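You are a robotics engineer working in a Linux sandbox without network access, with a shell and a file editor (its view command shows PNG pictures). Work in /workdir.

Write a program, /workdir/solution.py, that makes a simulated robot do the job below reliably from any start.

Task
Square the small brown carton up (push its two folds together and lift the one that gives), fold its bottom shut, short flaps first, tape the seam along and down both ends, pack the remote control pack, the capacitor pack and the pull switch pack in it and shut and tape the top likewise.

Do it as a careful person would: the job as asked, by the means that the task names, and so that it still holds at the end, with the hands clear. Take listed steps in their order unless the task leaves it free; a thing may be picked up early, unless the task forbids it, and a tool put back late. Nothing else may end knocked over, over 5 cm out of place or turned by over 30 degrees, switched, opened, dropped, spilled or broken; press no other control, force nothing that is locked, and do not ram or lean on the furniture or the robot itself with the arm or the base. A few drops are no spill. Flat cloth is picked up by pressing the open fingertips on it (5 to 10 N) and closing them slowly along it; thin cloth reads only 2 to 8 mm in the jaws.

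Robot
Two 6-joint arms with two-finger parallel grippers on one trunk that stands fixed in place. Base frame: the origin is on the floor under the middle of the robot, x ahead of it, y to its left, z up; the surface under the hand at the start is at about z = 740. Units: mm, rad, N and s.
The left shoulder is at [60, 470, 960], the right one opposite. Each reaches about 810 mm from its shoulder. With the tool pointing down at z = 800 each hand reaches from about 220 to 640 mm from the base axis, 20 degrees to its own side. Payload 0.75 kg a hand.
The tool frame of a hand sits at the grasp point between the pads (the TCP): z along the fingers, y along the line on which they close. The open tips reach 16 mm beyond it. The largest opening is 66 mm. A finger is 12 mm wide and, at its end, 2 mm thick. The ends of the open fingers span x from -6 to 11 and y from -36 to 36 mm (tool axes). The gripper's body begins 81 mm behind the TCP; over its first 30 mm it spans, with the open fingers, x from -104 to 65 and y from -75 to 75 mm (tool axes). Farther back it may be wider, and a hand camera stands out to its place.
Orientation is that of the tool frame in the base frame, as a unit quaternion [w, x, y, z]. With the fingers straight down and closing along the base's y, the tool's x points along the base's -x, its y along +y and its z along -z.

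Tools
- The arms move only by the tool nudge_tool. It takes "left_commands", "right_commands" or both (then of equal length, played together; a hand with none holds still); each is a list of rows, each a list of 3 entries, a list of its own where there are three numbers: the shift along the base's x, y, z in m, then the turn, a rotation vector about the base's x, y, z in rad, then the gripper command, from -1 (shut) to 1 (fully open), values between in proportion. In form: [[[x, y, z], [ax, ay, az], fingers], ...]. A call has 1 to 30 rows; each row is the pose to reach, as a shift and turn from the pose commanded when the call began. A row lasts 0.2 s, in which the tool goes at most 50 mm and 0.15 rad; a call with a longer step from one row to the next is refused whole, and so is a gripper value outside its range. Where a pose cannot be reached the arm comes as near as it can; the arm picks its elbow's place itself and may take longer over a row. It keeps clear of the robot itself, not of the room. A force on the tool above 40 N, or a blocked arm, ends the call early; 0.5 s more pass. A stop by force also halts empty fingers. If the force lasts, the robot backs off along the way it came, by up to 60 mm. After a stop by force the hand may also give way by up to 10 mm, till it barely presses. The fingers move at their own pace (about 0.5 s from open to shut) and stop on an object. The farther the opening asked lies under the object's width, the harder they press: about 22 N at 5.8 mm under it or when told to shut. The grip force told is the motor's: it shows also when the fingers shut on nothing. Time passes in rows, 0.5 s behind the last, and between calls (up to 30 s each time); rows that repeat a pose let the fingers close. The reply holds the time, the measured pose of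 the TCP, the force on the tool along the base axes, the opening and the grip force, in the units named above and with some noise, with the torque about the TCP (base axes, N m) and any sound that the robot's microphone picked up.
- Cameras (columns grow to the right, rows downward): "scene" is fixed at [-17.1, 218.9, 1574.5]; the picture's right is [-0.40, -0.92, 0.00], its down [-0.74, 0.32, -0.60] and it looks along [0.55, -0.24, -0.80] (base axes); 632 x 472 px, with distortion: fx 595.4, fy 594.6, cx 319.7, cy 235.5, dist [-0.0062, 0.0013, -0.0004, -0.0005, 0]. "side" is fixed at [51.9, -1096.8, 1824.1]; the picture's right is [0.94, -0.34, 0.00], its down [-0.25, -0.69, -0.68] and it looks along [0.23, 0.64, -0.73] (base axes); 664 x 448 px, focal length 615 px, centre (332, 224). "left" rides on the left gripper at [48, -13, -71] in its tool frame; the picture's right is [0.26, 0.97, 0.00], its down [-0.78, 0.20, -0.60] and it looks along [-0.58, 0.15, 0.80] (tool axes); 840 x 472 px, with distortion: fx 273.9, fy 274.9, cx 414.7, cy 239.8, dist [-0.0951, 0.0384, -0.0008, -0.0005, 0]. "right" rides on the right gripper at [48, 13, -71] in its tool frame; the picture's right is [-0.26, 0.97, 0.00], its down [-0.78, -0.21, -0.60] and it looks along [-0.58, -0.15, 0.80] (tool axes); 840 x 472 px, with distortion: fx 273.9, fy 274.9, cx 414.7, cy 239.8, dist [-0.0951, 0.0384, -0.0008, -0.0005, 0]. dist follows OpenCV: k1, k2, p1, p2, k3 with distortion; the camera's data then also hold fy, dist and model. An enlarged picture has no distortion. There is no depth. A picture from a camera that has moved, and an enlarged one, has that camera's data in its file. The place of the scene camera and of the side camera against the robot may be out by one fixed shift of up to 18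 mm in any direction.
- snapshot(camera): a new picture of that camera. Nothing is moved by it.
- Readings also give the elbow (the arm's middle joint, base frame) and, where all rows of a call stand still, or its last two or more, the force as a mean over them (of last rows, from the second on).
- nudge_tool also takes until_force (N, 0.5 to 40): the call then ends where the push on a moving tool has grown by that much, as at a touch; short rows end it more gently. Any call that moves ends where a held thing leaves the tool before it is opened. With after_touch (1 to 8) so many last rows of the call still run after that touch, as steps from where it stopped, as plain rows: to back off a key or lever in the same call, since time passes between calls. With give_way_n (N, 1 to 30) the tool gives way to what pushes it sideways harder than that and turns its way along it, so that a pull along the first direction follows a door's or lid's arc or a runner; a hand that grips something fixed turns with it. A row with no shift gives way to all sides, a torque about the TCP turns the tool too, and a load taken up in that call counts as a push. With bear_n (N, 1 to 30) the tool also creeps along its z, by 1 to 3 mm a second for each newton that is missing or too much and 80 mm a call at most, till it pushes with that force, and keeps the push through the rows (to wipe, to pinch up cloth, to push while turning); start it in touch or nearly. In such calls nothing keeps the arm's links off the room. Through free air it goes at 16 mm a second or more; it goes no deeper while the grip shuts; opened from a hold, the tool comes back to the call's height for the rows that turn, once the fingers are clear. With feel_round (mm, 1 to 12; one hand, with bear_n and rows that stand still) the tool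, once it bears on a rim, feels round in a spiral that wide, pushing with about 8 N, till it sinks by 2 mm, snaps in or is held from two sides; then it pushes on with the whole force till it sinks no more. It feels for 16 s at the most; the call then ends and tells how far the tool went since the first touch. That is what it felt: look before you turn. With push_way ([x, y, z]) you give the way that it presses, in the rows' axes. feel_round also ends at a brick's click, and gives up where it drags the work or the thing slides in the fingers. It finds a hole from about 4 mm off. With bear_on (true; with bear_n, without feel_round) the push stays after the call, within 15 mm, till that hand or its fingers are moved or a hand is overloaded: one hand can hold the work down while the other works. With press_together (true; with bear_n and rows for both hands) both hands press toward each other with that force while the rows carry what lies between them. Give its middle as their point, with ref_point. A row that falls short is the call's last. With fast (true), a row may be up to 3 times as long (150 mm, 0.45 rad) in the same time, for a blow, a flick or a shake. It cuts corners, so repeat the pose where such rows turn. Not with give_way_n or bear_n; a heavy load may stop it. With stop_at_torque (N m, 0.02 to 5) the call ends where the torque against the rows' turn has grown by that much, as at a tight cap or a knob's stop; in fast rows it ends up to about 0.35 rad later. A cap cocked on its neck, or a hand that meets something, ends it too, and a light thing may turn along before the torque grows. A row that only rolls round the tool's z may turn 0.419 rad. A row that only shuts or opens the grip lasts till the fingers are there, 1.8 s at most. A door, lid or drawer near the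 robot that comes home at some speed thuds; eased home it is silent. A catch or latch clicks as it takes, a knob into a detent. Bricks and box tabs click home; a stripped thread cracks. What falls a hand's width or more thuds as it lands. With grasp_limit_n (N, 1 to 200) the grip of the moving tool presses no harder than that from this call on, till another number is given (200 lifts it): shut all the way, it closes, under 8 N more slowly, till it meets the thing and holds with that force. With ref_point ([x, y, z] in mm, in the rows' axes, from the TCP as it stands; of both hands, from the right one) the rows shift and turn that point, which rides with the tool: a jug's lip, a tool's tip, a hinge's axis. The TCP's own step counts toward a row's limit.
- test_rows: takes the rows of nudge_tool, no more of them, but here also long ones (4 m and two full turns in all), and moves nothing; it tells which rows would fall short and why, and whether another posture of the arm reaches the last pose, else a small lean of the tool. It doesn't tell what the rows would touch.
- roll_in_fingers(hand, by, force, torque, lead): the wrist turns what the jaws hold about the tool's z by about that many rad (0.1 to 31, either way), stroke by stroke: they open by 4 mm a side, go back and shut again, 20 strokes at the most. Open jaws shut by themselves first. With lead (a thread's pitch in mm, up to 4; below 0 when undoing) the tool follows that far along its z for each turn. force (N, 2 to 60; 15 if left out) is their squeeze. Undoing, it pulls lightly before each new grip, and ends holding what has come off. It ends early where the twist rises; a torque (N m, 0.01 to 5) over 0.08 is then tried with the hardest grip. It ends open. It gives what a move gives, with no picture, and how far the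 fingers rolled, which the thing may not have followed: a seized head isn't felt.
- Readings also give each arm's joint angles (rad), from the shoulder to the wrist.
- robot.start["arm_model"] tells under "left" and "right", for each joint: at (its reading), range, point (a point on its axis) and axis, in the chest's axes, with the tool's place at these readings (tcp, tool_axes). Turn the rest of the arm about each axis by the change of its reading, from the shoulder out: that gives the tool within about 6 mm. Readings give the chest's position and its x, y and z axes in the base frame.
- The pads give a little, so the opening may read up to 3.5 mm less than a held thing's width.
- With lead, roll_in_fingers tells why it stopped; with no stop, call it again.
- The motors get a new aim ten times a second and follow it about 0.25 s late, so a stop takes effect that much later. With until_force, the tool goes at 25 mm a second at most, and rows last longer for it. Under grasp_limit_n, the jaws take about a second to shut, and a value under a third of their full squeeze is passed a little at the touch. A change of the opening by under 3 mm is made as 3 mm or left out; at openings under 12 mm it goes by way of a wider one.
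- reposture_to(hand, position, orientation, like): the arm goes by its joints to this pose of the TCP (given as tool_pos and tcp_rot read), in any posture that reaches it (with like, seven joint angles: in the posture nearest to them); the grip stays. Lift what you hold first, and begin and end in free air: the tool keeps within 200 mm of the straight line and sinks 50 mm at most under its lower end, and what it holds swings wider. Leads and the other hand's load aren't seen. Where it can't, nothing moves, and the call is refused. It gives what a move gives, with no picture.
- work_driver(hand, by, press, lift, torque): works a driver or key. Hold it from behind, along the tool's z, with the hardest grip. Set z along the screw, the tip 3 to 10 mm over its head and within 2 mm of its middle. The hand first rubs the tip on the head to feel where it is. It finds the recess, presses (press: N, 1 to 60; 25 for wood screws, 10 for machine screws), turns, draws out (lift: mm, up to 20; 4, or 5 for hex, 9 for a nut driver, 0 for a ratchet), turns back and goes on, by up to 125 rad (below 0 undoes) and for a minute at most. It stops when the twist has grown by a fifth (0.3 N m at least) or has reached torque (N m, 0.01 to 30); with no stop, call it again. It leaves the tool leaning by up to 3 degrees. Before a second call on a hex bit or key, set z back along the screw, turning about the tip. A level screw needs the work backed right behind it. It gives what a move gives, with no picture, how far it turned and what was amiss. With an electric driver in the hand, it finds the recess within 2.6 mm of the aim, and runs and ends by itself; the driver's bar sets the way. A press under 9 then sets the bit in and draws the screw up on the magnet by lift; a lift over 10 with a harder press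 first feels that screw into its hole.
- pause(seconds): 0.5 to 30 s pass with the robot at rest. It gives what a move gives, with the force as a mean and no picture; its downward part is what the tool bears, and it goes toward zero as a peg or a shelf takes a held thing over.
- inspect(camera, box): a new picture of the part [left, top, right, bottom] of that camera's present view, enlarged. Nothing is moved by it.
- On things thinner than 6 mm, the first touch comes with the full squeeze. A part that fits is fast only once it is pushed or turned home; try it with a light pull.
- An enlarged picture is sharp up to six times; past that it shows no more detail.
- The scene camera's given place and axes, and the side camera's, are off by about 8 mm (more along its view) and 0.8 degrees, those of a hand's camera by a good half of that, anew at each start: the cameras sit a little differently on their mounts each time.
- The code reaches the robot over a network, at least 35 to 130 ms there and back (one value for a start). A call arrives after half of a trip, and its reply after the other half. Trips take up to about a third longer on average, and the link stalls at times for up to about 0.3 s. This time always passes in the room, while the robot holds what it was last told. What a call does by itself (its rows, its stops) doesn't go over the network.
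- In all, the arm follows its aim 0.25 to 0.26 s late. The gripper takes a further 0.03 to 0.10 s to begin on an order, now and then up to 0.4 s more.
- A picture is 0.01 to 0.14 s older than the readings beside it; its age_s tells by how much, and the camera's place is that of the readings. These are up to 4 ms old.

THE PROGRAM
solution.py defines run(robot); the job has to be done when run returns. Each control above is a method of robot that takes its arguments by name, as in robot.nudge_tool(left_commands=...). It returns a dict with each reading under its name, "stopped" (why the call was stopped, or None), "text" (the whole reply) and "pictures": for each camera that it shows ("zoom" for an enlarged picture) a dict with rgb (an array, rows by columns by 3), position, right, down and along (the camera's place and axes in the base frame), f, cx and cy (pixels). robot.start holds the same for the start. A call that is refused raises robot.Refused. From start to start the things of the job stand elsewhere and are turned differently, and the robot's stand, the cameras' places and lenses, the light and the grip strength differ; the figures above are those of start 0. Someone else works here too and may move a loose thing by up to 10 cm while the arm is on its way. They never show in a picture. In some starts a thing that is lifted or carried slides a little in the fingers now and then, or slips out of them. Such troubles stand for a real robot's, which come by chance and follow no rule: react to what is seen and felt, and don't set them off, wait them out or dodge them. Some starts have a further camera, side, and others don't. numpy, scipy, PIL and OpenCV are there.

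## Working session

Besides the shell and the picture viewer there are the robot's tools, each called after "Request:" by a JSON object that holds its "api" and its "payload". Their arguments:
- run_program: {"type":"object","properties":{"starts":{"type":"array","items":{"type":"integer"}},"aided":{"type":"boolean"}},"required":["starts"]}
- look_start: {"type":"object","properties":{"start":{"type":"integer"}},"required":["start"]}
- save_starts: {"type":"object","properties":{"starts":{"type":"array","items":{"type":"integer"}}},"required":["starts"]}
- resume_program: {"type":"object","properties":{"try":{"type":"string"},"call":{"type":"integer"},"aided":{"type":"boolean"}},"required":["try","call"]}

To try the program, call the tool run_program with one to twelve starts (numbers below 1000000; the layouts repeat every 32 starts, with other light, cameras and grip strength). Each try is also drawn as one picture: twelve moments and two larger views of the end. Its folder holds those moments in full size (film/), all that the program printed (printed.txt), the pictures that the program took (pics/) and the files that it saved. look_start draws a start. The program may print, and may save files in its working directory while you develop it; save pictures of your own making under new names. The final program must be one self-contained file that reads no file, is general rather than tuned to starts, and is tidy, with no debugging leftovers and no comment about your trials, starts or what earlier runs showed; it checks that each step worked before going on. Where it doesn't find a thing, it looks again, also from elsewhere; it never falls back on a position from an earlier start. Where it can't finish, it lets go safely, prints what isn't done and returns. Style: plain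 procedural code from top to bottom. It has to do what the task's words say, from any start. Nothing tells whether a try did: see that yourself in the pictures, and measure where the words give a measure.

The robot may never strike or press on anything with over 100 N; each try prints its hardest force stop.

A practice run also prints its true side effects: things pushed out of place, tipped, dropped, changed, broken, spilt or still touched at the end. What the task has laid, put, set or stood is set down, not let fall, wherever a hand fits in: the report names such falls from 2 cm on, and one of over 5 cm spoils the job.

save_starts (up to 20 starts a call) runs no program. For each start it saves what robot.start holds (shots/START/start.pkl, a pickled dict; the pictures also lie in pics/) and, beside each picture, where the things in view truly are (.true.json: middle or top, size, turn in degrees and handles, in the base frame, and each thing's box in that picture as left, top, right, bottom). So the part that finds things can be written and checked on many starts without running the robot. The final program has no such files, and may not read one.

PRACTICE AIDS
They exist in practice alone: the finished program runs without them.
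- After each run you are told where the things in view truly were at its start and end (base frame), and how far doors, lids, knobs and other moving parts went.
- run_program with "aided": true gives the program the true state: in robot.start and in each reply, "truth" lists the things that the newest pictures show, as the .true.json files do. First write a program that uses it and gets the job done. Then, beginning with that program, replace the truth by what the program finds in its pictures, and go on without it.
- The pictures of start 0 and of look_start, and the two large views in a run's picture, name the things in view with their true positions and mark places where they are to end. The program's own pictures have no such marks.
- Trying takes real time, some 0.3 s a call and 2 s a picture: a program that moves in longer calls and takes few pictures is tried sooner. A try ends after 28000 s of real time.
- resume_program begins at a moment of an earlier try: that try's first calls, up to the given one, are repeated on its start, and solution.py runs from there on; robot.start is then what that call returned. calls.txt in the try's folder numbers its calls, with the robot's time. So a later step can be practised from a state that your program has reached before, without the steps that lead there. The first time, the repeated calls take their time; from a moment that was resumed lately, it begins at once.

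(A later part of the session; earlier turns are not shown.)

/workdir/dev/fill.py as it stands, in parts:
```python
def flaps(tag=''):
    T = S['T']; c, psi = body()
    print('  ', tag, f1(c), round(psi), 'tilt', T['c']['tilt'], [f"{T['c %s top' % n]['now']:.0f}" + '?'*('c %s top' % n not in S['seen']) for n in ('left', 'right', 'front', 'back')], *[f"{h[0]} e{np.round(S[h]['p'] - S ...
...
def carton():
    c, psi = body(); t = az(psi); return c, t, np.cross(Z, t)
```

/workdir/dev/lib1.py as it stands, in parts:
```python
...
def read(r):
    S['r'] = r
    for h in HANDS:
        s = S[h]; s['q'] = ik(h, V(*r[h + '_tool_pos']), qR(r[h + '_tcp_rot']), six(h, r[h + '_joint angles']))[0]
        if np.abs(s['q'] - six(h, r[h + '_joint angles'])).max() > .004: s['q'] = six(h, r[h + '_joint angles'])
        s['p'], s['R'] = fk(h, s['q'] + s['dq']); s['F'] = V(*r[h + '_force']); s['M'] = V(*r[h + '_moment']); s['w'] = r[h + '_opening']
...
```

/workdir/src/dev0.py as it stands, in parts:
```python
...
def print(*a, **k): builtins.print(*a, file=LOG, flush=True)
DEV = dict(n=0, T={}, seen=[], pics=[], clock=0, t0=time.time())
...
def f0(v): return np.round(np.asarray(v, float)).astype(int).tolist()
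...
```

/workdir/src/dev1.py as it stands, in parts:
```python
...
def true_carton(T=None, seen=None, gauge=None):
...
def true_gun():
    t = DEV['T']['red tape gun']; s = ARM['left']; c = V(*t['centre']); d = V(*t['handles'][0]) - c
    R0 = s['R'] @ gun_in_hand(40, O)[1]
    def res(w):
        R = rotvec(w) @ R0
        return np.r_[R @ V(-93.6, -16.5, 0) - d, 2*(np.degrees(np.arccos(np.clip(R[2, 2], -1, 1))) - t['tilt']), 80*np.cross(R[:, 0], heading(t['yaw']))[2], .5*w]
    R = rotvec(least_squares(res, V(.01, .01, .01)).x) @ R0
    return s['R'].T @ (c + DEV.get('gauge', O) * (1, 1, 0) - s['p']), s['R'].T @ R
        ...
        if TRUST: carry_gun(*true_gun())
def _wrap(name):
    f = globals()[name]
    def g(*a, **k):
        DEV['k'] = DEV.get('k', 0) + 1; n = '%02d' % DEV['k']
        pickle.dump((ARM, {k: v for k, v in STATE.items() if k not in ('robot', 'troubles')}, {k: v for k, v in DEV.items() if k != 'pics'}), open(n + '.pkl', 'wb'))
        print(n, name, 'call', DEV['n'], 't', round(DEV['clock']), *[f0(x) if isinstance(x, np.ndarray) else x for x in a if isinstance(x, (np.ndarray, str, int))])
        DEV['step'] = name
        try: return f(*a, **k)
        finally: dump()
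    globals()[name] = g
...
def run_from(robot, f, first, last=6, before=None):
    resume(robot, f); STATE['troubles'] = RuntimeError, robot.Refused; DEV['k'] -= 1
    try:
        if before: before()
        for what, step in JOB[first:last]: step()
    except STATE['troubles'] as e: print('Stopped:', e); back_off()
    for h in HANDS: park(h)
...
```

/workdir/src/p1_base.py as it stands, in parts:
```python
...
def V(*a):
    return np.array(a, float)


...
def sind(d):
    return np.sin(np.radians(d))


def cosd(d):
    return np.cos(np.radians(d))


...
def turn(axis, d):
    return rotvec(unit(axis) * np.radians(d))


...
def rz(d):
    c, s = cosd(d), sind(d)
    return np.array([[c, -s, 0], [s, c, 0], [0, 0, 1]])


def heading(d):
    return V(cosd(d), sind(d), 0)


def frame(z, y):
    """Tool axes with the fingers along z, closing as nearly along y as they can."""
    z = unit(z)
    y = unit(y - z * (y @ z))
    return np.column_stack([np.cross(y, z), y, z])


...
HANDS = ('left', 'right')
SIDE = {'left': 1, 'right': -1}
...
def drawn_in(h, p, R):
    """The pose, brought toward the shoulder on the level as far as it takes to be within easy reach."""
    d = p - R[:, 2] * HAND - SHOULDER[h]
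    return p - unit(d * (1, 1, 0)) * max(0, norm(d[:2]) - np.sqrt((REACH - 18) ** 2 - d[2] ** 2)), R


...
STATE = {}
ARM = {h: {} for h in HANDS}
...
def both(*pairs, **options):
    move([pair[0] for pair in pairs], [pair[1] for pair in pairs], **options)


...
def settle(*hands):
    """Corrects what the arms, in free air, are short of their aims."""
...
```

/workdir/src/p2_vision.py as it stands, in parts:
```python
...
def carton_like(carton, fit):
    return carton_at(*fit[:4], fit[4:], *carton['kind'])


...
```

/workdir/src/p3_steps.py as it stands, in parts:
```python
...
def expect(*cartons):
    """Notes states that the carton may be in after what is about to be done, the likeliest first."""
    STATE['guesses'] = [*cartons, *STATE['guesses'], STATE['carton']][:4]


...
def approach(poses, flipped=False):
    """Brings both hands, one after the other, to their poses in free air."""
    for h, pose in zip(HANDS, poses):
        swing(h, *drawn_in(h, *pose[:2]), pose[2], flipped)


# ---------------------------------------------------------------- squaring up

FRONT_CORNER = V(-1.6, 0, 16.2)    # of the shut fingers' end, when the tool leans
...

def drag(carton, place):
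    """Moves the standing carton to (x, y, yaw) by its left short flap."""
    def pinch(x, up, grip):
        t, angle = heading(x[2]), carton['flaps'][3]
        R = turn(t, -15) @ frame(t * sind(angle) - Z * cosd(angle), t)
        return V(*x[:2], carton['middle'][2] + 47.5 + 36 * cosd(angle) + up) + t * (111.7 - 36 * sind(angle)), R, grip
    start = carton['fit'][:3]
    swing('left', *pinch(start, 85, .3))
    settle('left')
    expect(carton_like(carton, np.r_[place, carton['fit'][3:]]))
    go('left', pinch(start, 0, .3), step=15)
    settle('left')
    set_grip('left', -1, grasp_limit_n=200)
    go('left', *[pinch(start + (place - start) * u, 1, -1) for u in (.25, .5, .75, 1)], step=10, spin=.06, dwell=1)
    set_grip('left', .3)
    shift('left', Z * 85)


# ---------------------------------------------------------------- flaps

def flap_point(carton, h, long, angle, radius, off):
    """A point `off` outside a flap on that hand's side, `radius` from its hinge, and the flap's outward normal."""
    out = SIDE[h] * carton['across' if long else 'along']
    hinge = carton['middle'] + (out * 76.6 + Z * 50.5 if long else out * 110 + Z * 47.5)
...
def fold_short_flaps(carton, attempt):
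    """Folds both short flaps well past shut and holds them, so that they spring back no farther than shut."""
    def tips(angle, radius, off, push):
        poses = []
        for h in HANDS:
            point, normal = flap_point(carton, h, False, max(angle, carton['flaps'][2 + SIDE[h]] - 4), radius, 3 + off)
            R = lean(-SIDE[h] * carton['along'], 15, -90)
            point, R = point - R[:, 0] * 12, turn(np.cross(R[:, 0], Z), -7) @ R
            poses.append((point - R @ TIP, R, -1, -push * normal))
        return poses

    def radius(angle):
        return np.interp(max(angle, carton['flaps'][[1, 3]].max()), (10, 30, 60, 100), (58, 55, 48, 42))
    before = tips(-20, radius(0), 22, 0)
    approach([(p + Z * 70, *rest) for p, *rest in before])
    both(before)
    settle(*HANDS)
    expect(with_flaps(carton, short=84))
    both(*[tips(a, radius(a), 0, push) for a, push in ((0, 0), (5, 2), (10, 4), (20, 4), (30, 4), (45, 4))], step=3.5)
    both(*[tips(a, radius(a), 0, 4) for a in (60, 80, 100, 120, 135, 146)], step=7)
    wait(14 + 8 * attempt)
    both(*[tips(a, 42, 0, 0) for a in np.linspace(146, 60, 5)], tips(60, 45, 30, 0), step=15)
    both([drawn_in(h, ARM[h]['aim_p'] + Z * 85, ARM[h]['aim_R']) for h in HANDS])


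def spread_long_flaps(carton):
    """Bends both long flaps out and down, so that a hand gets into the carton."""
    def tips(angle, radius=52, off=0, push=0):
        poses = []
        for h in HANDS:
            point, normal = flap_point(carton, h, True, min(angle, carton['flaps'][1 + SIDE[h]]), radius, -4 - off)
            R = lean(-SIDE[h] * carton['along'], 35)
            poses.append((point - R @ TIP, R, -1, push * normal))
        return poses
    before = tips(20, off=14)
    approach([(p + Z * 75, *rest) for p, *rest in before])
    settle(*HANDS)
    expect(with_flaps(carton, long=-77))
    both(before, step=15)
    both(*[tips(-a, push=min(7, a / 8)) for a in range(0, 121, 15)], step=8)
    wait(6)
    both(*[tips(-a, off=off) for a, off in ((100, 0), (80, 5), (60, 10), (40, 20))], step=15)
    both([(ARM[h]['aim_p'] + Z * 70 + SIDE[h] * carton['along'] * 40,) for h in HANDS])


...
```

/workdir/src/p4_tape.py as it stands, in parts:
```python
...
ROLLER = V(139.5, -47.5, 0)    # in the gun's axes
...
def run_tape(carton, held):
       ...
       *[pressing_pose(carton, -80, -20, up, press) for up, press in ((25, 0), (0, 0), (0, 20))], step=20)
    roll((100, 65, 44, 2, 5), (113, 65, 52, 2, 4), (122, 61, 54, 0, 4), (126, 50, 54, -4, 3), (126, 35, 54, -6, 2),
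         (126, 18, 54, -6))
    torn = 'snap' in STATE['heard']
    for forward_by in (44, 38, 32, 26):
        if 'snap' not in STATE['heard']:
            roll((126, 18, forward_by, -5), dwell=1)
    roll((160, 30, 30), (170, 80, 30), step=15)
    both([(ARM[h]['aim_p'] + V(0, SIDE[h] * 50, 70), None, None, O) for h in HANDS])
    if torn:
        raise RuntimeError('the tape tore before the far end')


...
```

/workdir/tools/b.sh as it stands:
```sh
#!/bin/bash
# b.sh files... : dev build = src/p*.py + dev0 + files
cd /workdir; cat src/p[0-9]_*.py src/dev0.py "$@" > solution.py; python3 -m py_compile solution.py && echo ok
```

Request:
{"api": "run_program", "payload": {"starts": [25,3,6,23], "aided": true}}

```text
start 25: the program ran to its end; ended at 288 s after 174 calls; force stops 0; side effects: none; picture: runs/067_start25/film.png
truly, at the start (base frame, mm): small brown carton middle [378.0, 115.0, 742.0], turned -90.0 degrees; remote control pack middle [573.0, -40.0, 755.0], turned -91.0 degrees; small brown carton inside top [333.0, 115.0, 818.0], turned -90.0 degrees; capacitor pack middle [573.0, -215.0, 759.0], turned -88.0 degrees; pull switch pack middle [483.0, -225.0, 757.0], turned -91.0 degrees; small brown carton left wall middle [378.0, 150.0, 748.0], turned to 2.0 degrees (shut 90.0, open 0.0); small brown carton left top flap middle [463.0, 150.0, 748.0], turned to 0.0 degrees (shut 90.0, open 0.0); small brown carton front top flap middle [467.0, 115.0, 742.0], turned to 0.0 degrees (shut 90.0, open 0.0); small brown carton left bottom flap middle [293.0, 150.0, 748.0], turned to 0.0 degrees (shut 90.0, open 0.0); small brown carton front bottom flap middle [289.0, 115.0, 742.0], turned to 0.0 degrees (shut 90.0, open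 0.0); small brown carton back wall middle [378.0, -35.0, 751.0], turned to 178.0 degrees (shut 90.0, open 0.0); small brown carton back top flap middle [467.0, -35.0, 751.0], turned to 0.0 degrees (shut 90.0, open 0.0); small brown carton back bottom flap middle [289.0, -35.0, 751.0], turned to 0.0 degrees (shut 90.0, open 0.0); red tape gun middle [418.0, 355.0, 769.0], turned 10.0 degrees; small brown carton right wall middle [378.0, -70.0, 744.0], turned to 2.0 degrees (shut 90.0, open 0.0); carton leaflet middle [738.0, 60.0, 873.0], turned -90.0 degrees
truly, at the end (base frame, mm): small brown carton middle [294.0, 72.0, 866.0], turned -129.0 degrees; remote control pack middle [573.0, -40.0, 755.0], turned -91.0 degrees; small brown carton inside top [354.0, 24.0, 911.0], turned -129.0 degrees; capacitor pack middle [573.0, -215.0, 759.0], turned -88.0 degrees; pull switch pack middle [483.0, -225.0, 757.0], turned -91.0 degrees; small brown carton left bottom flap middle [418.0, 103.0, 951.0], turned to -1.4 degrees (shut 90.0, open 0.0); small brown carton front bottom flap middle [294.0, 72.0, 955.0], turned to 0.0 degrees (shut 90.0, open 0.0); small brown carton right bottom flap middle [276.0, -70.0, 951.0], turned to 0.0 degrees (shut 90.0, open 0.0); red tape gun middle [418.0, 355.0, 769.0], turned 10.0 degrees; small brown carton left wall middle [418.0, 103.0, 866.0], turned to 82.0 degrees (shut 90.0, open 0.0); small brown carton back bottom flap middle [400.0, -40.0, 955.0], turned to 0.0 degrees (shut 90.0, open 0.0); small brown carton right wall middle [276.0, -71.0, 866.0], turned to 82.0 degrees (shut 90.0, open 0.0); small brown carton back wall middle [400.0, -40.0, 866.0], turned to 98.0 degrees (shut 90.0, open 0.0); small brown carton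 left top flap middle [418.0, 103.0, 782.0], turned to 0.0 degrees (shut 90.0, open 0.0); small brown carton right top flap middle [276.0, -70.0, 782.0], turned to -0.0 degrees (shut 90.0, open 0.0); small brown carton front top flap middle [295.0, 72.0, 778.0], turned to 0.2 degrees (shut 90.0, open 0.0)
truly, parts that move: small brown carton left wall turns from 90 (shut) to 0 (open) degrees: 2 at the start, 2 to 135 on the way, 82 at the end; small brown carton left top flap turns from 90 (shut) to 0 (open) degrees: 0 at the start, 0 to 0 on the way, 0 at the end; small brown carton front top flap turns from 90 (shut) to 0 (open) degrees: 0 at the start, 0 to 0.2 on the way, 0.2 at the end; small brown carton left bottom flap turns from 90 (shut) to 0 (open) degrees: 0 at the start, -1.4 to 0 on the way, -1.4 at the end; small brown carton front bottom flap turns from 90 (shut) to 0 (open) degrees: 0 at the start, 0 to 0.1 on the way, 0 at the end; small brown carton back wall turns from 90 (shut) to 0 (open) degrees: 178 at the start, 45 to 178 on the way, 98 at the end; small brown carton back top flap turns from 90 (shut) to 0 (open) degrees: 0 at the start, -0.7 to 0.8 on the way, -0.7 at the end; small brown carton back bottom flap turns from 90 (shut) to 0 (open) degrees: 0 at the start, 0 to 0 on the way, 0 at the end

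start 3: the program ran to its end; ended at 276 s after 171 calls; force stops 0; side effects: none; picture: runs/067_start3/film.png
truly, at the start (base frame, mm): small brown carton middle [393.0, 56.0, 742.0], turned -94.0 degrees; remote control pack middle [608.0, -99.0, 755.0], turned -98.0 degrees; small brown carton inside top [348.0, 59.0, 818.0], turned -94.0 degrees; capacitor pack middle [630.0, -277.0, 759.0], turned -101.0 degrees; pull switch pack middle [512.0, -262.0, 757.0], turned -91.0 degrees; small brown carton left bottom flap middle [310.0, 97.0, 748.0], turned to 0.0 degrees (shut 90.0, open 0.0); small brown carton left wall middle [395.0, 91.0, 748.0], turned to 2.0 degrees (shut 90.0, open 0.0); small brown carton front bottom flap middle [304.0, 62.0, 742.0], turned to 0.0 degrees (shut 90.0, open 0.0); small brown carton left top flap middle [480.0, 85.0, 748.0], turned to 0.0 degrees (shut 90.0, open 0.0); small brown carton front top flap middle [481.0, 50.0, 742.0], turned to 0.0 degrees (shut 90.0, open 0.0); small brown carton back bottom flap middle [294.0, -87.0, 751.0], turned to 0.0 degrees (shut 90.0, open 0.0); small brown carton back wall middle [382.0, -94.0, 751.0], turned to 178.0 degrees (shut 90.0, open 0.0); small brown carton right bottom flap middle [295.0, -123.0, 744.0], turned to -0.0 degrees (shut 90.0, open 0.0); small brown carton right wall middle [380.0, -129.0, 744.0], turned to 2.0 degrees (shut 90.0, open 0.0); small brown carton back top flap middle [471.0, -100.0, 751.0], turned to 0.0 degrees (shut 90.0, open 0.0); red tape gun middle [452.0, 317.0, 769.0], turned -1.0 degrees
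truly, at the end (base frame, mm): small brown carton middle [299.0, 68.0, 866.0], turned -128.0 degrees; remote control pack middle [608.0, -99.0, 755.0], turned -98.0 degrees; small brown carton inside top [359.0, 21.0, 911.0], turned -128.0 degrees; capacitor pack middle [630.0, -277.0, 759.0], turned -101.0 degrees; pull switch pack middle [512.0, -262.0, 757.0], turned -91.0 degrees; small brown carton left bottom flap middle [420.0, 100.0, 951.0], turned to -1.3 degrees (shut 90.0, open 0.0); small brown carton right bottom flap middle [281.0, -77.0, 951.0], turned to -0.0 degrees (shut 90.0, open 0.0); small brown carton front bottom flap middle [299.0, 68.0, 955.0], turned to 0.0 degrees (shut 90.0, open 0.0); small brown carton back bottom flap middle [402.0, -46.0, 955.0], turned to 0.0 degrees (shut 90.0, open 0.0); small brown carton left wall middle [420.0, 99.0, 866.0], turned to 79.8 degrees (shut 90.0, open 0.0); red tape gun middle [452.0, 317.0, 769.0], turned -1.0 degrees; small brown carton right wall middle [281.0, -77.0, 866.0], turned to 79.8 degrees (shut 90.0, open 0.0); small brown carton back wall middle [402.0, -46.0, 866.0], turned to 100.2 degrees (shut 90.0, open 0.0); small brown carton left top flap middle [420.0, 99.0, 782.0], turned to -0.0 degrees (shut 90.0, open 0.0); small brown carton right top flap middle [281.0, -77.0, 782.0], turned to 0.0 degrees (shut 90.0, open 0.0); small brown carton front top flap middle [299.0, 68.0, 778.0], turned to 0.0 degrees (shut 90.0, open 0.0)
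truly, parts that move: small brown carton left bottom flap turns from 90 (shut) to 0 (open) degrees: 0 at the start, -1.3 to 0 on the way, -1.3 at the end; small brown carton left wall turns from 90 (shut) to 0 (open) degrees: 2 at the start, 2 to 135 on the way, 79.8 at the end; small brown carton front bottom flap turns from 90 (shut) to 0 (open) degrees: 0 at the start, 0 to 0 on the way, 0 at the end; small brown carton left top flap turns from 90 (shut) to 0 (open) degrees: 0 at the start, 0 to 0 on the way, -0 at the end; small brown carton front top flap turns from 90 (shut) to 0 (open) degrees: 0 at the start, -0.2 to 0.1 on the way, 0 at the end; small brown carton back bottom flap turns from 90 (shut) to 0 (open) degrees: 0 at the start, 0 to 0 on the way, 0 at the end; small brown carton back wall turns from 90 (shut) to 0 (open) degrees: 178 at the start, 45 to 178 on the way, 100.2 at the end; small brown carton right bottom flap turns from 90 (shut) to 0 (open) degrees: -0 at the start, -0 to -0 on the way, -0 at the end

start 6: the program ran to its end; ended at 60 s after 38 calls; force stops 0; side effects: none; picture: runs/067_start6/film.png
truly, at the start (base frame, mm): small brown carton middle [320.0, 8.0, 742.0], turned -109.0 degrees; remote control pack middle [526.0, -18.0, 755.0], turned -98.0 degrees; small brown carton inside top [277.0, 22.0, 818.0], turned -109.0 degrees; capacitor pack middle [533.0, -184.0, 759.0], turned -85.0 degrees; pull switch pack middle [440.0, -215.0, 757.0], turned -111.0 degrees; small brown carton left wall middle [331.0, 42.0, 748.0], turned to 2.0 degrees (shut 90.0, open 0.0); small brown carton left top flap middle [411.0, 15.0, 748.0], turned to 0.0 degrees (shut 90.0, open 0.0); small brown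 carton back top flap middle [356.0, -162.0, 751.0], turned to 0.0 degrees (shut 90.0, open 0.0); small brown carton right top flap middle [341.0, -194.0, 744.0], turned to -0.0 degrees (shut 90.0, open 0.0); small brown carton left bottom flap middle [250.0, 69.0, 748.0], turned to 0.0 degrees (shut 90.0, open 0.0); small brown carton front top flap middle [404.0, -20.0, 742.0], turned to 0.0 degrees (shut 90.0, open 0.0); small brown carton back wall middle [272.0, -134.0, 751.0], turned to 178.0 degrees (shut 90.0, open 0.0); red tape gun middle [356.0, 355.0, 769.0], turned 2.0 degrees; small brown carton front bottom flap middle [235.0, 37.0, 742.0], turned to 0.0 degrees (shut 90.0, open 0.0); small brown carton back bottom flap middle [188.0, -106.0, 751.0], turned to 0.0 degrees (shut 90.0, open 0.0); carton leaflet middle [701.0, 25.0, 873.0], turned -97.0 degrees
truly, at the end (base frame, mm): small brown carton middle [320.0, 8.0, 742.0], turned -109.0 degrees; remote control pack middle [526.0, -18.0, 755.0], turned -98.0 degrees; small brown carton inside top [277.0, 22.0, 818.0], turned -109.0 degrees; capacitor pack middle [533.0, -184.0, 759.0], turned -85.0 degrees; pull switch pack middle [440.0, -215.0, 757.0], turned -111.0 degrees; red tape gun middle [356.0, 355.0, 769.0], turned 2.0 degrees; small brown carton right top flap middle [341.0, -194.0, 744.0], turned to -0.0 degrees (shut 90.0, open 0.0); small brown carton back top flap middle [356.0, -162.0, 751.0], turned to 0.0 degrees (shut 90.0, open 0.0); small brown carton right wall middle [261.0, -167.0, 744.0], turned to 2.0 degrees (shut 90.0, open 0.0); small brown carton back wall middle [272.0, -134.0, 751.0], turned to 178.0 degrees (shut 90.0, open 0.0); small brown carton back bottom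 flap middle [188.0, -106.0, 751.0], turned to 0.0 degrees (shut 90.0, open 0.0); blue plug middle [554.0, -458.0, 746.0], turned 179.0 degrees; small brown carton left bottom flap middle [250.0, 69.0, 748.0], turned to 0.0 degrees (shut 90.0, open 0.0); small brown carton left wall middle [331.0, 42.0, 748.0], turned to 2.0 degrees (shut 90.0, open 0.0); green plug middle [590.0, -458.0, 746.0], turned 179.0 degrees; small brown carton front top flap middle [404.0, -20.0, 742.0], turned to 0.0 degrees (shut 90.0, open 0.0)
truly, parts that move: small brown carton left wall turns from 90 (shut) to 0 (open) degrees: 2 at the start, 2 to 2 on the way, 2 at the end; small brown carton left top flap turns from 90 (shut) to 0 (open) degrees: 0 at the start, 0 to 0 on the way, 0 at the end; small brown carton back top flap turns from 90 (shut) to 0 (open) degrees: 0 at the start, 0 to 0 on the way, 0 at the end; small brown carton right top flap turns from 90 (shut) to 0 (open) degrees: -0 at the start, -0 to -0 on the way, -0 at the end; small brown carton left bottom flap turns from 90 (shut) to 0 (open) degrees: 0 at the start, 0 to 0 on the way, 0 at the end; small brown carton front top flap turns from 90 (shut) to 0 (open) degrees: 0 at the start, 0 to 0 on the way, 0 at the end; small brown carton back wall turns from 90 (shut) to 0 (open) degrees: 178 at the start, 178 to 178 on the way, 178 at the end; small brown carton front bottom flap turns from 90 (shut) to 0 (open) degrees: 0 at the start, 0 to 0 on the way, 0 at the end

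start 23: the program ran to its end; ended at 260 s after 161 calls; force stops 0; side effects: none; picture: runs/067_start23/film.png
truly, at the start (base frame, mm): small brown carton middle [420.0, 36.0, 742.0], turned -103.0 degrees; remote control pack middle [575.0, -154.0, 755.0], turned -91.0 degrees; small brown carton inside top [377.0, 46.0, 818.0], turned -103.0 degrees; capacitor pack middle [573.0, -318.0, 759.0], turned -89.0 degrees; pull switch pack middle [469.0, -361.0, 757.0], turned -107.0 degrees; small brown carton left bottom flap middle [346.0, 90.0, 748.0], turned to 0.0 degrees (shut 90.0, open 0.0); small brown carton front bottom flap middle [334.0, 56.0, 742.0], turned to 0.0 degrees (shut 90.0, open 0.0); small brown carton left wall middle [429.0, 70.0, 748.0], turned to 2.0 degrees (shut 90.0, open 0.0); small brown carton back bottom flap middle [299.0, -89.0, 751.0], turned to 0.0 degrees (shut 90.0, open 0.0); small brown carton left top flap middle [511.0, 50.0, 748.0], turned to 0.0 degrees (shut 90.0, open 0.0); red tape gun middle [435.0, 244.0, 769.0], turned -2.0 degrees; small brown carton front top flap middle [507.0, 15.0, 742.0], turned to 0.0 degrees (shut 90.0, open 0.0); small brown carton back wall middle [386.0, -110.0, 751.0], turned to 178.0 degrees (shut 90.0, open 0.0); small brown carton right wall middle [378.0, -144.0, 744.0], turned to 2.0 degrees (shut 90.0, open 0.0); small brown carton right bottom flap middle [295.0, -125.0, 744.0], turned to -0.0 degrees (shut 90.0, open 0.0); small brown carton right top flap middle [460.0, -164.0, 744.0], turned to -0.0 degrees (shut 90.0, open 0.0)
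truly, at the end (base frame, mm): small brown carton middle [298.0, -106.0, 866.0], turned -92.0 degrees; remote control pack middle [575.0, -154.0, 755.0], turned -91.0 degrees; small brown carton inside top [375.0, -108.0, 911.0], turned -92.0 degrees; capacitor pack middle [573.0, -318.0, 759.0], turned -89.0 degrees; pull switch pack middle [469.0, -361.0, 757.0], turned -107.0 degrees; small brown carton right bottom flap middle [372.0, -218.0, 951.0], turned to -0.0 degrees (shut 90.0, open 0.0); small brown carton right wall middle [372.0, -218.0, 866.0], turned to 91.0 degrees (shut 90.0, open 0.0); small brown carton front bottom flap middle [298.0, -106.0, 955.0], turned to 0.0 degrees (shut 90.0, open 0.0); small brown carton back bottom flap middle [452.0, -107.0, 955.0], turned to 0.0 degrees (shut 90.0, open 0.0); small brown carton right top flap middle [372.0, -218.0, 782.0], turned to -0.0 degrees (shut 90.0, open 0.0); small brown carton back wall middle [452.0, -107.0, 866.0], turned to 89.0 degrees (shut 90.0, open 0.0); red tape gun middle [435.0, 244.0, 769.0], turned -2.0 degrees; small brown carton left bottom flap middle [378.0, 5.0, 951.0], turned to 0.0 degrees (shut 90.0, open 0.0); small brown carton front top flap middle [298.0, -106.0, 778.0], turned to 0.1 degrees (shut 90.0, open 0.0); small brown carton back top flap middle [452.0, -107.0, 778.0], turned to 0.0 degrees (shut 90.0, open 0.0); small brown carton left wall middle [378.0, 5.0, 866.0], turned to 91.0 degrees (shut 90.0, open 0.0)
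truly, parts that move: small brown carton left bottom flap turns from 90 (shut) to 0 (open) degrees: 0 at the start, 0 to 0 on the way, 0 at the end; small brown carton front bottom flap turns from 90 (shut) to 0 (open) degrees: 0 at the start, 0 to 0 on the way, 0 at the end; small brown carton left wall turns from 90 (shut) to 0 (open) degrees: 2 at the start, 2 to 135 on the way, 91 at the end; small brown carton back bottom flap turns from 90 (shut) to 0 (open) degrees: 0 at the start, 0 to 0 on the way, 0 at the end; small brown carton left top flap turns from 90 (shut) to 0 (open) degrees: 0 at the start, 0 to 0 on the way, 0 at the end; small brown carton front top flap turns from 90 (shut) to 0 (open) degrees: 0 at the start, 0 to 0.1 on the way, 0.1 at the end; small brown carton back wall turns from 90 (shut) to 0 (open) degrees: 178 at the start, 45 to 178 on the way, 89 at the end; small brown carton right wall turns from 90 (shut) to 0 (open) degrees: 2 at the start, 2 to 135 on the way, 91 at the end
```

```bash
cd /workdir; cat > tools/logs.sh <<'E'
#!/bin/bash
# logs.sh [run] [tail lines]: logs of all starts of a run
cd /workdir; N=${1:-$(ls runs | sort -n | tail -1 | cut -d_ -f1)}
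for R in runs/${N}_*; do echo "== $R"; cat $R/log.txt $R/printed.txt 2>/dev/null | tail -${2:-200} | cut -c1-${W:-170}; done
E
chmod +x tools/logs.sh; tools/logs.sh
```

```text
== runs/067_start23
survey [406, -37, 77] gauge [2.9, 0.3, 0.6] edge 195 [-2, 0, 0] [2, 1, 0] [5, 0, -2] [3, 0, -1]
01 slide_flat call 38 t 60 [365, -28, 90]
    carton [367, -27, 91, 2, 0, 0, 0, 0] False 0 | off [0, 0, 0, 0, 0, 0, 0, 0] dz 0 [0, 0, 0, 0]
02 open_carton call 53 t 92 0
    carton [375, -92, 89, 73, 0, 0, 0, 0] False 0 | off [0, 0, 0, 0, 0, 0, 0, 0] dz 0 [0, 0, 0, 0]
03 open_carton call 75 t 148 1
While trying to square the carton up: the fold did not give
04 back_off call 85 t 164
    carton [373, -107, 90, 92, 0, 0, 0, 0] False 0 | off [0, 0, 0, 0, 0, 0, 0, 0] dz 0 [0, 0, 0, 0]
05 quarter_turn call 96 t 182 0 90 0 0 20
    carton [378, -106, 89, 91, 0, 0, 0, 0] True 0 | off [0, 0, 0, 0, 0, 0, 0, 0] dz 0 [0, 0, 0, 0]
06 drag call 113 t 215 [322, 0, 42]
While trying to move the carton: the left arm cannot reach [ 380.    5. 1034.]
07 back_off call 113 t 215
    carton [378, -106, 89, 91, 0, 0, 0, 0] True 0 | off [0, 0, 0, 0, 0, 0, 0, 0] dz 0 [0, 0, 0, 0]
08 drag call 123 t 224 [322, 0, 42]
While trying to move the carton: the left arm cannot reach [ 380.    5. 1034.]
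09 back_off call 123 t 224
    carton [378, -106, 89, 91, 0, 0, 0, 0] True 0 | off [0, 0, 0, 0, 0, 0, 0, 0] dz 0 [0, 0, 0, 0]
10 drag call 133 t 233 [322, 0, 42]
While trying to move the carton: the left arm cannot reach [ 380.    5. 1034.]
11 back_off call 133 t 233
    carton [378, -106, 89, 91, 0, 0, 0, 0] True 0 | off [0, 0, 0, 0, 0, 0, 0, 0] dz 0 [0, 0, 0, 0]
12 drag call 143 t 242 [322, 0, 42]
While trying to move the carton: the left arm cannot reach [ 380.    5. 1034.]
13 back_off call 143 t 242
    carton [378, -106, 89, 91, 0, 0, 0, 0] True 0 | off [0, 0, 0, 0, 0, 0, 0, 0] dz 0 [0, 0, 0, 0]
Stopped: could not move the carton. Not done: shut and tape its bottom, turn it over, pack the three packs, shut and tape its top.
14 back_off call 153 t 251
END call 161 t 260 real 293
== runs/067_start25
survey [378, 39, 89] gauge [-0.0, -0.7, -0.8] edge 189 [4, -1, 0] [-1, -2, -1] [-1, -1, 8] [-3, -2, 1]
01 slide_flat call 38 t 59 [355, 22, 90]
    carton [358, 24, 91, 2, 0, 0, 0, 0] False 0 | off [0, 0, 0, 0, 0, 0, 0, 0] dz 0 [0, 0, 0, 0]
02 open_carton call 53 t 90 0
    carton [366, -35, 91, 75, 0, 0, 0, 0] False 0 | off [0, 0, 0, 0, 0, 0, 0, 0] dz 0 [0, 0, 0, 0]
03 open_carton call 75 t 146 1
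While trying to square the carton up: the fold did not give
04 back_off call 85 t 162
    carton [364, -46, 90, 92, 0, 0, 0, 0] False 0 | off [0, 0, 0, 0, 0, 0, 0, 0] dz 0 [0, 0, 0, 0]
05 quarter_turn call 96 t 180 0 90 0 0 20
    carton [366, -46, 91, 88, 0, 0, 0, 0] True 0 | off [0, 0, 0, 0, 0, 0, 0, 0] dz 0 [0, 0, 0, 0]
06 drag call 113 t 212 [334, 25, 42]
    carton [360, 7, 58, 75, 0, 0, 0, 0] True 0 | off [0, 0, 0, 0, 0, 0, 0, 0] dz 0 [0, 0, 1, 0]
07 drag call 126 t 231 [334, 25, 42]
    carton [345, 15, 52, 80, 0, 0, 0, -1] True 0 | off [0, 0, 0, 0, 0, 0, 0, 0] dz 0 [0, 0, 0, 0]
08 drag call 139 t 247 [334, 25, 42]
    carton [345, 14, 49, 83, 0, 0, 0, -1] True 0 | off [0, 0, 0, 0, 0, 0, 0, 0] dz 0 [0, 0, 0, 0]
09 drag call 153 t 264 [334, 25, 42]
    carton [347, 15, 50, 83, 0, 0, 0, -1] True 0 | off [0, 0, 0, 0, 0, 0, 0, 0] dz 0 [0, 0, -1, 0]
Stopped: could not move the carton. Not done: shut and tape its bottom, turn it over, pack the three packs, shut and tape its top.
10 back_off call 166 t 279
END call 174 t 288 real 324
== runs/067_start3
survey [388, -17, 86] gauge [0.9, 1.7, 0.1] edge 240 [-1, -1, 0] [0, 2, -2] [5, 1, -2] [2, 1, 3]
01 slide_flat call 38 t 57 [355, 2, 90]
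    carton [357, 0, 91, 2, 0, 0, 0, 0] False 0 | off [0, 0, 0, 0, 0, 0, 0, 0] dz 0 [0, 0, 0, 0]
02 open_carton call 53 t 88 0
    carton [364, -61, 91, 75, 0, 0, 0, 0] False 0 | off [0, 0, 0, 0, 0, 0, 0, 0] dz 0 [0, 0, 0, 0]
03 open_carton call 75 t 141 1
While trying to square the carton up: the fold did not give
04 back_off call 85 t 157
    carton [364, -72, 92, 92, 0, 0, 0, 0] False 0 | off [0, 0, 0, 0, 0, 0, 0, 0] dz 0 [0, 0, 0, 0]
05 quarter_turn call 96 t 174 0 90 0 0 20
    carton [371, -72, 93, 89, 0, 0, 0, 0] True 0 | off [0, 0, 0, 0, 0, 0, 0, 0] dz 0 [0, 0, 0, 0]
06 drag call 113 t 206 [335, 25, 42]
    carton [351, 13, 53, 79, 0, 0, 0, 0] True 0 | off [0, 0, 0, 0, 0, 0, 0, 0] dz 0 [0, 0, 1, 0]
07 drag call 126 t 224 [335, 25, 42]
    carton [350, 15, 51, 81, 0, 0, 0, -1] True 0 | off [0, 0, 0, 0, 0, 0, 0, 0] dz 0 [0, 0, 0, 0]
08 drag call 139 t 239 [335, 25, 42]
    carton [350, 14, 52, 80, 0, 0, 0, -1] True 0 | off [0, 0, 0, 0, 0, 0, 0, 0] dz 0 [0, 0, 0, 0]
09 drag call 151 t 253 [335, 25, 42]
    carton [351, 13, 52, 80, 0, 0, 0, -1] True 0 | off [0, 0, 0, 0, 0, 0, 0, 0] dz 0 [0, 0, 0, 0]
Stopped: could not move the carton. Not done: shut and tape its bottom, turn it over, pack the three packs, shut and tape its top.
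10 back_off call 163 t 268
END call 171 t 276 real 311
== runs/067_start6
Traceback (most recent call last):
  File "solution.py", line 1545, in run
    try: main(robot)
         ~~~~^^^^^^^
  File "solution.py", line 1548, in main
    def main(robot): _run(robot)
                     ~~~~^^^^^^^
  File "solution.py", line 1422, in run
    if not any(survey() for _ in range(3)):
           ~~~^^^^^^^^^^^^^^^^^^^^^^^^^^^^
  File "solution.py", line 1422, in <genexpr>
    if not any(survey() for _ in range(3)):
               ~~~~~~^^
  File "solution.py", line 1503, in survey
    t = true_carton(gauge=O); DEV['gauge'] = STATE['carton']['fit'][:3] - t['fit'][:3]
                                                                          ~^^^^^^^
TypeError: 'NoneType' object is not subscriptable

END call 38 t 60 real 78
```

```bash
cd /workdir; python3 - <<'E'
s=open('src/p3_steps.py').read()
old=s[s.index("def drag("):s.index("# ---------------------------------------------------------------- flaps")]
new='''def drag(carton, place):
    """Moves the standing carton to (x, y, yaw) by its two short flaps."""
    def pinch(x, up, grip):
        t, poses = heading(x[2]), []
        for h in HANDS:
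            out, angle = SIDE[h] * t, carton['flaps'][2 + SIDE[h]]
            R = turn(t, -25 if h == 'left' else -10) @ frame(out * sind(angle) - Z * cosd(angle), t)
            hinge = V(*x[:2], carton['middle'][2] + 47.5) + out * 111.7
            poses.append((hinge + 42 * (Z * cosd(angle) - out * sind(angle)) + Z * up, R, grip))
        return poses
    start = carton['fit'][:3]
    approach(pinch(start, 70, .3))
    both(pinch(start, 60, .3))
    settle(*HANDS)
    expect(carton_like(carton, np.r_[place, carton['fit'][3:]]))
    both(pinch(start, 0, .3), step=15)
    both(pinch(start, 0, -1), dwell=1, grasp_limit_n=200)
    both(*[pinch(start + (place - start) * u, 1, -1) for u in np.linspace(0, 1, 7)], step=10, spin=.06, dwell=1)
    both(pinch(place, 1, .3), dwell=1)
    both(pinch(place, 65, .3))


'''
s=s.replace(old,new)
open('src/p3_steps.py','w').write(s)
s=open('src/dev1.py').read()
s=s.replace("""        t = true_carton(gauge=O); DEV['gauge'] =""","""        t = true_carton(gauge=O) or STATE['carton']; DEV['gauge'] =""")
s=s.replace("def _wrap(name):","""TRACE = open('trace.txt', 'w'); _call1 = call
def call(name, **k):
    import sys
    r = _call1(name, **k); f = sys._getframe(1); where = ''
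    while f and not where:
        if f.f_code.co_name == DEV.get('step'): where = '%s+%d' % (f.f_code.co_name[:12], f.f_lineno - f.f_code.co_firstlineno)
        f = f.f_back
    if where and name != 'snapshot':
        t = true_carton() if DEV['T'] else None; s = '%d %d %s' % (DEV['n'], DEV['clock'], where)
        for h in HANDS:
            if h + '_commands' in k or k.get('hand') == h or name == 'pause': s += ' %s%s F%s w%.0f' % (h[0], f0(ARM[h]['p']), f0(ARM[h]['force']), ARM[h]['opening'])
        if t: s += ' c%s z%d' % (f0(t['fit']), round(t['middle'][2] + t['dz']))
        if 'gun' in STATE and 'red tape gun' in DEV['seen'] and t:
            m, g = true_gun(); s += ' rol%s b%.0f' % (f0((ARM['left']['p'] + ARM['left']['R'] @ (m + g @ ROLLER) - t['middle']) @ rz(t['yaw'])), np.degrees(np.arctan2(g[2, 0], -g[2, 2])))
        s += ' '.join(l[6:] for l in r['text'].split('\\n') if l.startswith('heard'))
        builtins.print(s.replace(', ', ' '), file=TRACE, flush=True)
    return r
def _wrap(name):""")
open('src/dev1.py','w').write(s)
E
cat > src/x3.py <<'E'
def main(robot): run_from(robot, '067_start25/02.pkl', 0, 3)
E
tools/b.sh src/dev1.py src/x3.py; python3 tools/dry2.py 23 6 20| grep -v open_carton; cat dev/e9.py | head -60; sed -n 52,56p runs/067_start25/calls.txt | cut -c1-200
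```

```text
ok
23 time 790 pics 47 turn  tape [322.   0.  42.]  [325  10]12.0r22/0 [325  10]12.0r22/0 [325  10]12.0r22/0
6 time 787 pics 47 turn  tape [334.5  25.   42. ]  [300  70]11.0r30/0 [300  70]12.0r22/0 [300  70]12.0r22/0
20 time 788 pics 47 turn  tape [334.5  25.   42. ]  [355   0]5.0l37/15 [355   0]4.0r30/15 [325  40]12.0r22/0
slide_flat:152 < square_up:41                rD 17@20
slide_flat:155 < square_up:41                rD 17@20
slide_flat:156 < square_up:41                rD 17@20
drag:273 < shut_and_tape:58                  CART 4@20
see_carton:79 < shut_and_tape:58             CART -2@23
take_gun:50 < tape:55                        tab 6@23
take_gun:52 < tape:55                        tab 6@23
run_tape:105 < tape:56                       lD 16@23
run_tape:119 < tape:56                       lD 15@23
run_tape:120 < tape:56                       gap 23@23
run_tape:121 < tape:56                       gap 14@6
quarter_turn:237 < tip_over:69               things 2@6
quarter_turn:238 < tip_over:69               things 8@6
see_carton:79 < pack_all:84                  CART 8@6
spread_long_flaps:338 < pack_it:80           lJ5 13@6
spread_long_flaps:340 < pack_it:80           lJ5 13@6
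pack:196 < pack_it:82                        tab 2@20 things 10@20
pack:198 < pack_it:82                        tab 2@20 things 10@20
def run(robot):
    init(robot, 24); T = S['T']; TL = 24
    c = V(*T['c']['centre']); u = rz(T['c']['yaw']) @ X; c[2] = 740
    A = c - u*110; C = c + u*260
    def L(P, t, F):
        R = tilt(u, t); return (P + Z*11*sind(t) - R @ FRONT, R, -1, F)
    def Rr(P, F, t=11):
        R = tilt(-u, t); return (P - R @ FRONT, R, -1, F)
    path(left=[L(A-u*10+Z*60,TL,O)], right=[Rr(C+u*10+Z*60,O)], joint=True)
    path(left=[L(A-u*7+Z*10,TL,O), L(A-u*7-Z*1,TL,O), L(A-u*7-Z*1,TL,-Z*7)], right=[Rr(C+u*10+Z*12,O), Rr(C+u*10+Z*4,O), Rr(C+u*10+Z*4,O)], step=8); trim('right'); st('down')
    A = A - u*7; C = C - u*7; A[2] = corner('left')[2] - 11*sind(TL); print(A)
    path(right=[Rr(C+Z*3-u*6,-u*4)], step=5); st()
    path(left=[L(A-Z*1,TL,u*f-Z*7) for f in (0,8,16,21)], right=[Rr(C+Z*3-u*2,-u*f) for f in (8,14,20,24)], step=4, hold=1); st(); tr()
    def pose(th, rho, F, t):
        B = C - u*150*(cosd(min(th-rho, 85)) + np.interp(th,[0,32,85],[0,.152,0]) if th>32 else 1); a = B - u*220*cosd(rho) + Z*220*sind(rho); cc = B + 150*(u*cosd(th-rho) + Z*sind(th-rho))
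        d = unit(cc-a); dz = min(10, th/4)
        return L(a + Z*np.interp(th,[20,45],[-1.5,3]) - u*3*sind(th-rho), t, u*F*(d@u) + Z*F*d[2]*(rho>0) - Z*np.interp(th,[6,32],[7,0])), Rr(cc - Z*dz + u*3*sind(th-rho), -d*F, np.interp(th,[10,60],[11,4]))
    def step(th, rho, F, t):
        l, r = pose(th, rho, F, t); path(left=[l], right=[r], step=10)
        D = np.linalg.norm(corner('left')-corner('right'))
        st((int(th), int(rho), round(D))); tr()
        if th > 15 and T['c right wall']['now'] < 4: raise SystemExit
    for th, F in ((6,23),(12,21),(20,17),(32,14),(45,11),(58,9),(72,8),(85,7)): step(th, 0, F, TL+max(0,th-48)*.73)
    look('scene', c+Z*60+u*120, 450); mark('a')
    for top in (20, 35, 50):
        for rho in np.arange(5, top+1, 15): step(85+rho, rho, 6, 51)
        if top == 50: look('scene', c+Z*60+u*120, 450)
        l, r = pose(85+top/2, top/2, 3, 51); l2, r2 = pose(85, 0, 0, 51); path(left=[l, l2], right=[r, r2], step=10); st('back'); tr()
        if top > 20:
            by('right', u*60, step=10); st('off'); tr()
            path(left=[l2], right=[r2], step=10)
    mark('b')
52 90.5 s reposture_to
53 90.6 s snapshot
54 91.9 s nudge_tool
55 94.5 s reposture_to
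56 95.8 s nudge_tool
```

```bash
cd /workdir; python3 - <<'E'
s=open('src/p3_steps.py').read()
s=s.replace("""    approach(pinch(start, 70, .3))
""","""    approach(pinch(start, 100, .3))
""")
s=s.replace("""    both(pinch(place, 65, .3))
""","""    both(pinch(place, 60, .3))
    withdraw(50)
""")
s=s.replace("""    both([drawn_in(h, ARM[h]['aim_p'] + Z * 85, ARM[h]['aim_R']) for h in HANDS])""","""    withdraw(85)""")
s=s.replace("""# ---------------------------------------------------------------- squaring up
""","""def withdraw(up, outward=0):
    both([(*drawn_in(h, ARM[h]['aim_p'] + V(0, SIDE[h] * outward, up), ARM[h]['aim_R']), None, O) for h in HANDS])


# ---------------------------------------------------------------- squaring up
""")
s=s.replace("""    both([(ARM[h]['aim_p'] + Z * 70 + SIDE[h] * carton['along'] * 40,) for h in HANDS])""","""    withdraw(70, 40)""")
open('src/p3_steps.py','w').write(s)
s=open('src/p4_tape.py').read()
s=s.replace("""    both([(ARM[h]['aim_p'] + V(0, SIDE[h] * 50, 70), None, None, O) for h in HANDS])""","""    withdraw(70, 50)""")
open('src/p4_tape.py','w').write(s)
E
tools/b.sh src/dev1.py src/x3.py; python3 tools/dry2.py 23 6 20 drag see_carton | grep -v open_carton
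```

```text
ok
23 time 794 pics 47 turn  tape [322.   0.  42.]  [325  10]12.0r22/0 [325  10]12.0r22/0 [325  10]12.0r22/0
6 time 790 pics 47 turn  tape [334.5  25.   42. ]  [300  70]11.0r30/0 [300  70]12.0r22/0 [300  70]12.0r22/0
20 time 791 pics 47 turn  tape [334.5  25.   42. ]  [355   0]5.0l37/15 [355   0]4.0r30/15 [325  40]12.0r22/0
```

Request:
{"api": "resume_program", "payload": {"try": "067_start25", "call": 53, "aided": true}}

```text
start 25: the program ran to its end; ended at 409 s after 151 calls; force stops 0; side effects: none; picture: runs/068_start25/film.png
truly, at the start (base frame, mm): small brown carton middle [378.0, 115.0, 742.0], turned -90.0 degrees; remote control pack middle [573.0, -40.0, 755.0], turned -91.0 degrees; small brown carton inside top [333.0, 115.0, 818.0], turned -90.0 degrees; capacitor pack middle [573.0, -215.0, 759.0], turned -88.0 degrees; pull switch pack middle [483.0, -225.0, 757.0], turned -91.0 degrees; small brown carton left wall middle [378.0, 150.0, 748.0], turned to 2.0 degrees (shut 90.0, open 0.0); small brown carton left top flap middle [463.0, 150.0, 748.0], turned to 0.0 degrees (shut 90.0, open 0.0); small brown carton front top flap middle [467.0, 115.0, 742.0], turned to 0.0 degrees (shut 90.0, open 0.0); small brown carton left bottom flap middle [293.0, 150.0, 748.0], turned to 0.0 degrees (shut 90.0, open 0.0); small brown carton front bottom flap middle [289.0, 115.0, 742.0], turned to 0.0 degrees (shut 90.0, open 0.0); small brown carton back wall middle [378.0, -35.0, 751.0], turned to 178.0 degrees (shut 90.0, open 0.0); small brown carton back top flap middle [467.0, -35.0, 751.0], turned to 0.0 degrees (shut 90.0, open 0.0); small brown carton back bottom flap middle [289.0, -35.0, 751.0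], turned to 0.0 degrees (shut 90.0, open 0.0); red tape gun middle [418.0, 355.0, 769.0], turned 10.0 degrees; small brown carton right wall middle [378.0, -70.0, 744.0], turned to 2.0 degrees (shut 90.0, open 0.0); carton leaflet middle [738.0, 60.0, 873.0], turned -90.0 degrees
truly, at the end (base frame, mm): small brown carton middle [281.0, 69.0, 866.0], turned -138.0 degrees; remote control pack middle [573.0, -40.0, 755.0], turned -91.0 degrees; small brown carton inside top [332.0, 12.0, 911.0], turned -138.0 degrees; capacitor pack middle [573.0, -215.0, 759.0], turned -88.0 degrees; pull switch pack middle [483.0, -225.0, 757.0], turned -91.0 degrees; red tape gun middle [414.0, 352.0, 769.0], turned 10.0 degrees; small brown carton left bottom flap middle [387.0, 61.0, 912.0], turned to 91.3 degrees (shut 90.0, open 0.0); small brown carton left wall middle [416.0, 87.0, 866.0], turned to 90.1 degrees (shut 90.0, open 0.0); small brown carton front bottom flap middle [306.0, 41.0, 917.0], turned to 90.4 degrees (shut 90.0, open 0.0); small brown carton right bottom flap middle [277.0, -37.0, 912.0], turned to 91.4 degrees (shut 90.0, open 0.0); small brown carton right wall middle [249.0, -63.0, 866.0], turned to 90.1 degrees (shut 90.0, open 0.0); small brown carton back wall middle [384.0, -45.0, 866.0], turned to 89.9 degrees (shut 90.0, open 0.0); small brown carton back bottom flap middle [358.0, -17.0, 917.0], turned to 90.4 degrees (shut 90.0, open 0.0); small brown carton left top flap middle [416.0, 87.0, 782.0], turned to -0.0 degrees (shut 90.0, open 0.0); small brown carton front top flap middle [281.0, 69.0, 778.0], turned to 0.6 degrees (shut 90.0, open 0.0); small brown carton right top flap middle [249.0, -63.0, 782.0], turned to 0.0 degrees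 (shut 90.0, open 0.0)
truly, parts that move: small brown carton left wall turns from 90 (shut) to 0 (open) degrees: 2 at the start, 2 to 135 on the way, 90.1 at the end; small brown carton left top flap turns from 90 (shut) to 0 (open) degrees: 0 at the start, 0 to 0 on the way, -0 at the end; small brown carton front top flap turns from 90 (shut) to 0 (open) degrees: 0 at the start, -3.8 to 1.1 on the way, 0.6 at the end; small brown carton left bottom flap turns from 90 (shut) to 0 (open) degrees: 0 at the start, -0.4 to 141 on the way, 91.3 at the end; small brown carton front bottom flap turns from 90 (shut) to 0 (open) degrees: 0 at the start, -1.5 to 90.4 on the way, 90.4 at the end; small brown carton back wall turns from 90 (shut) to 0 (open) degrees: 178 at the start, 45 to 178 on the way, 89.9 at the end; small brown carton back top flap turns from 90 (shut) to 0 (open) degrees: 0 at the start, -0.3 to 4.6 on the way, 1.2 at the end; small brown carton back bottom flap turns from 90 (shut) to 0 (open) degrees: 0 at the start, -1.5 to 90.4 on the way, 90.4 at the end
```

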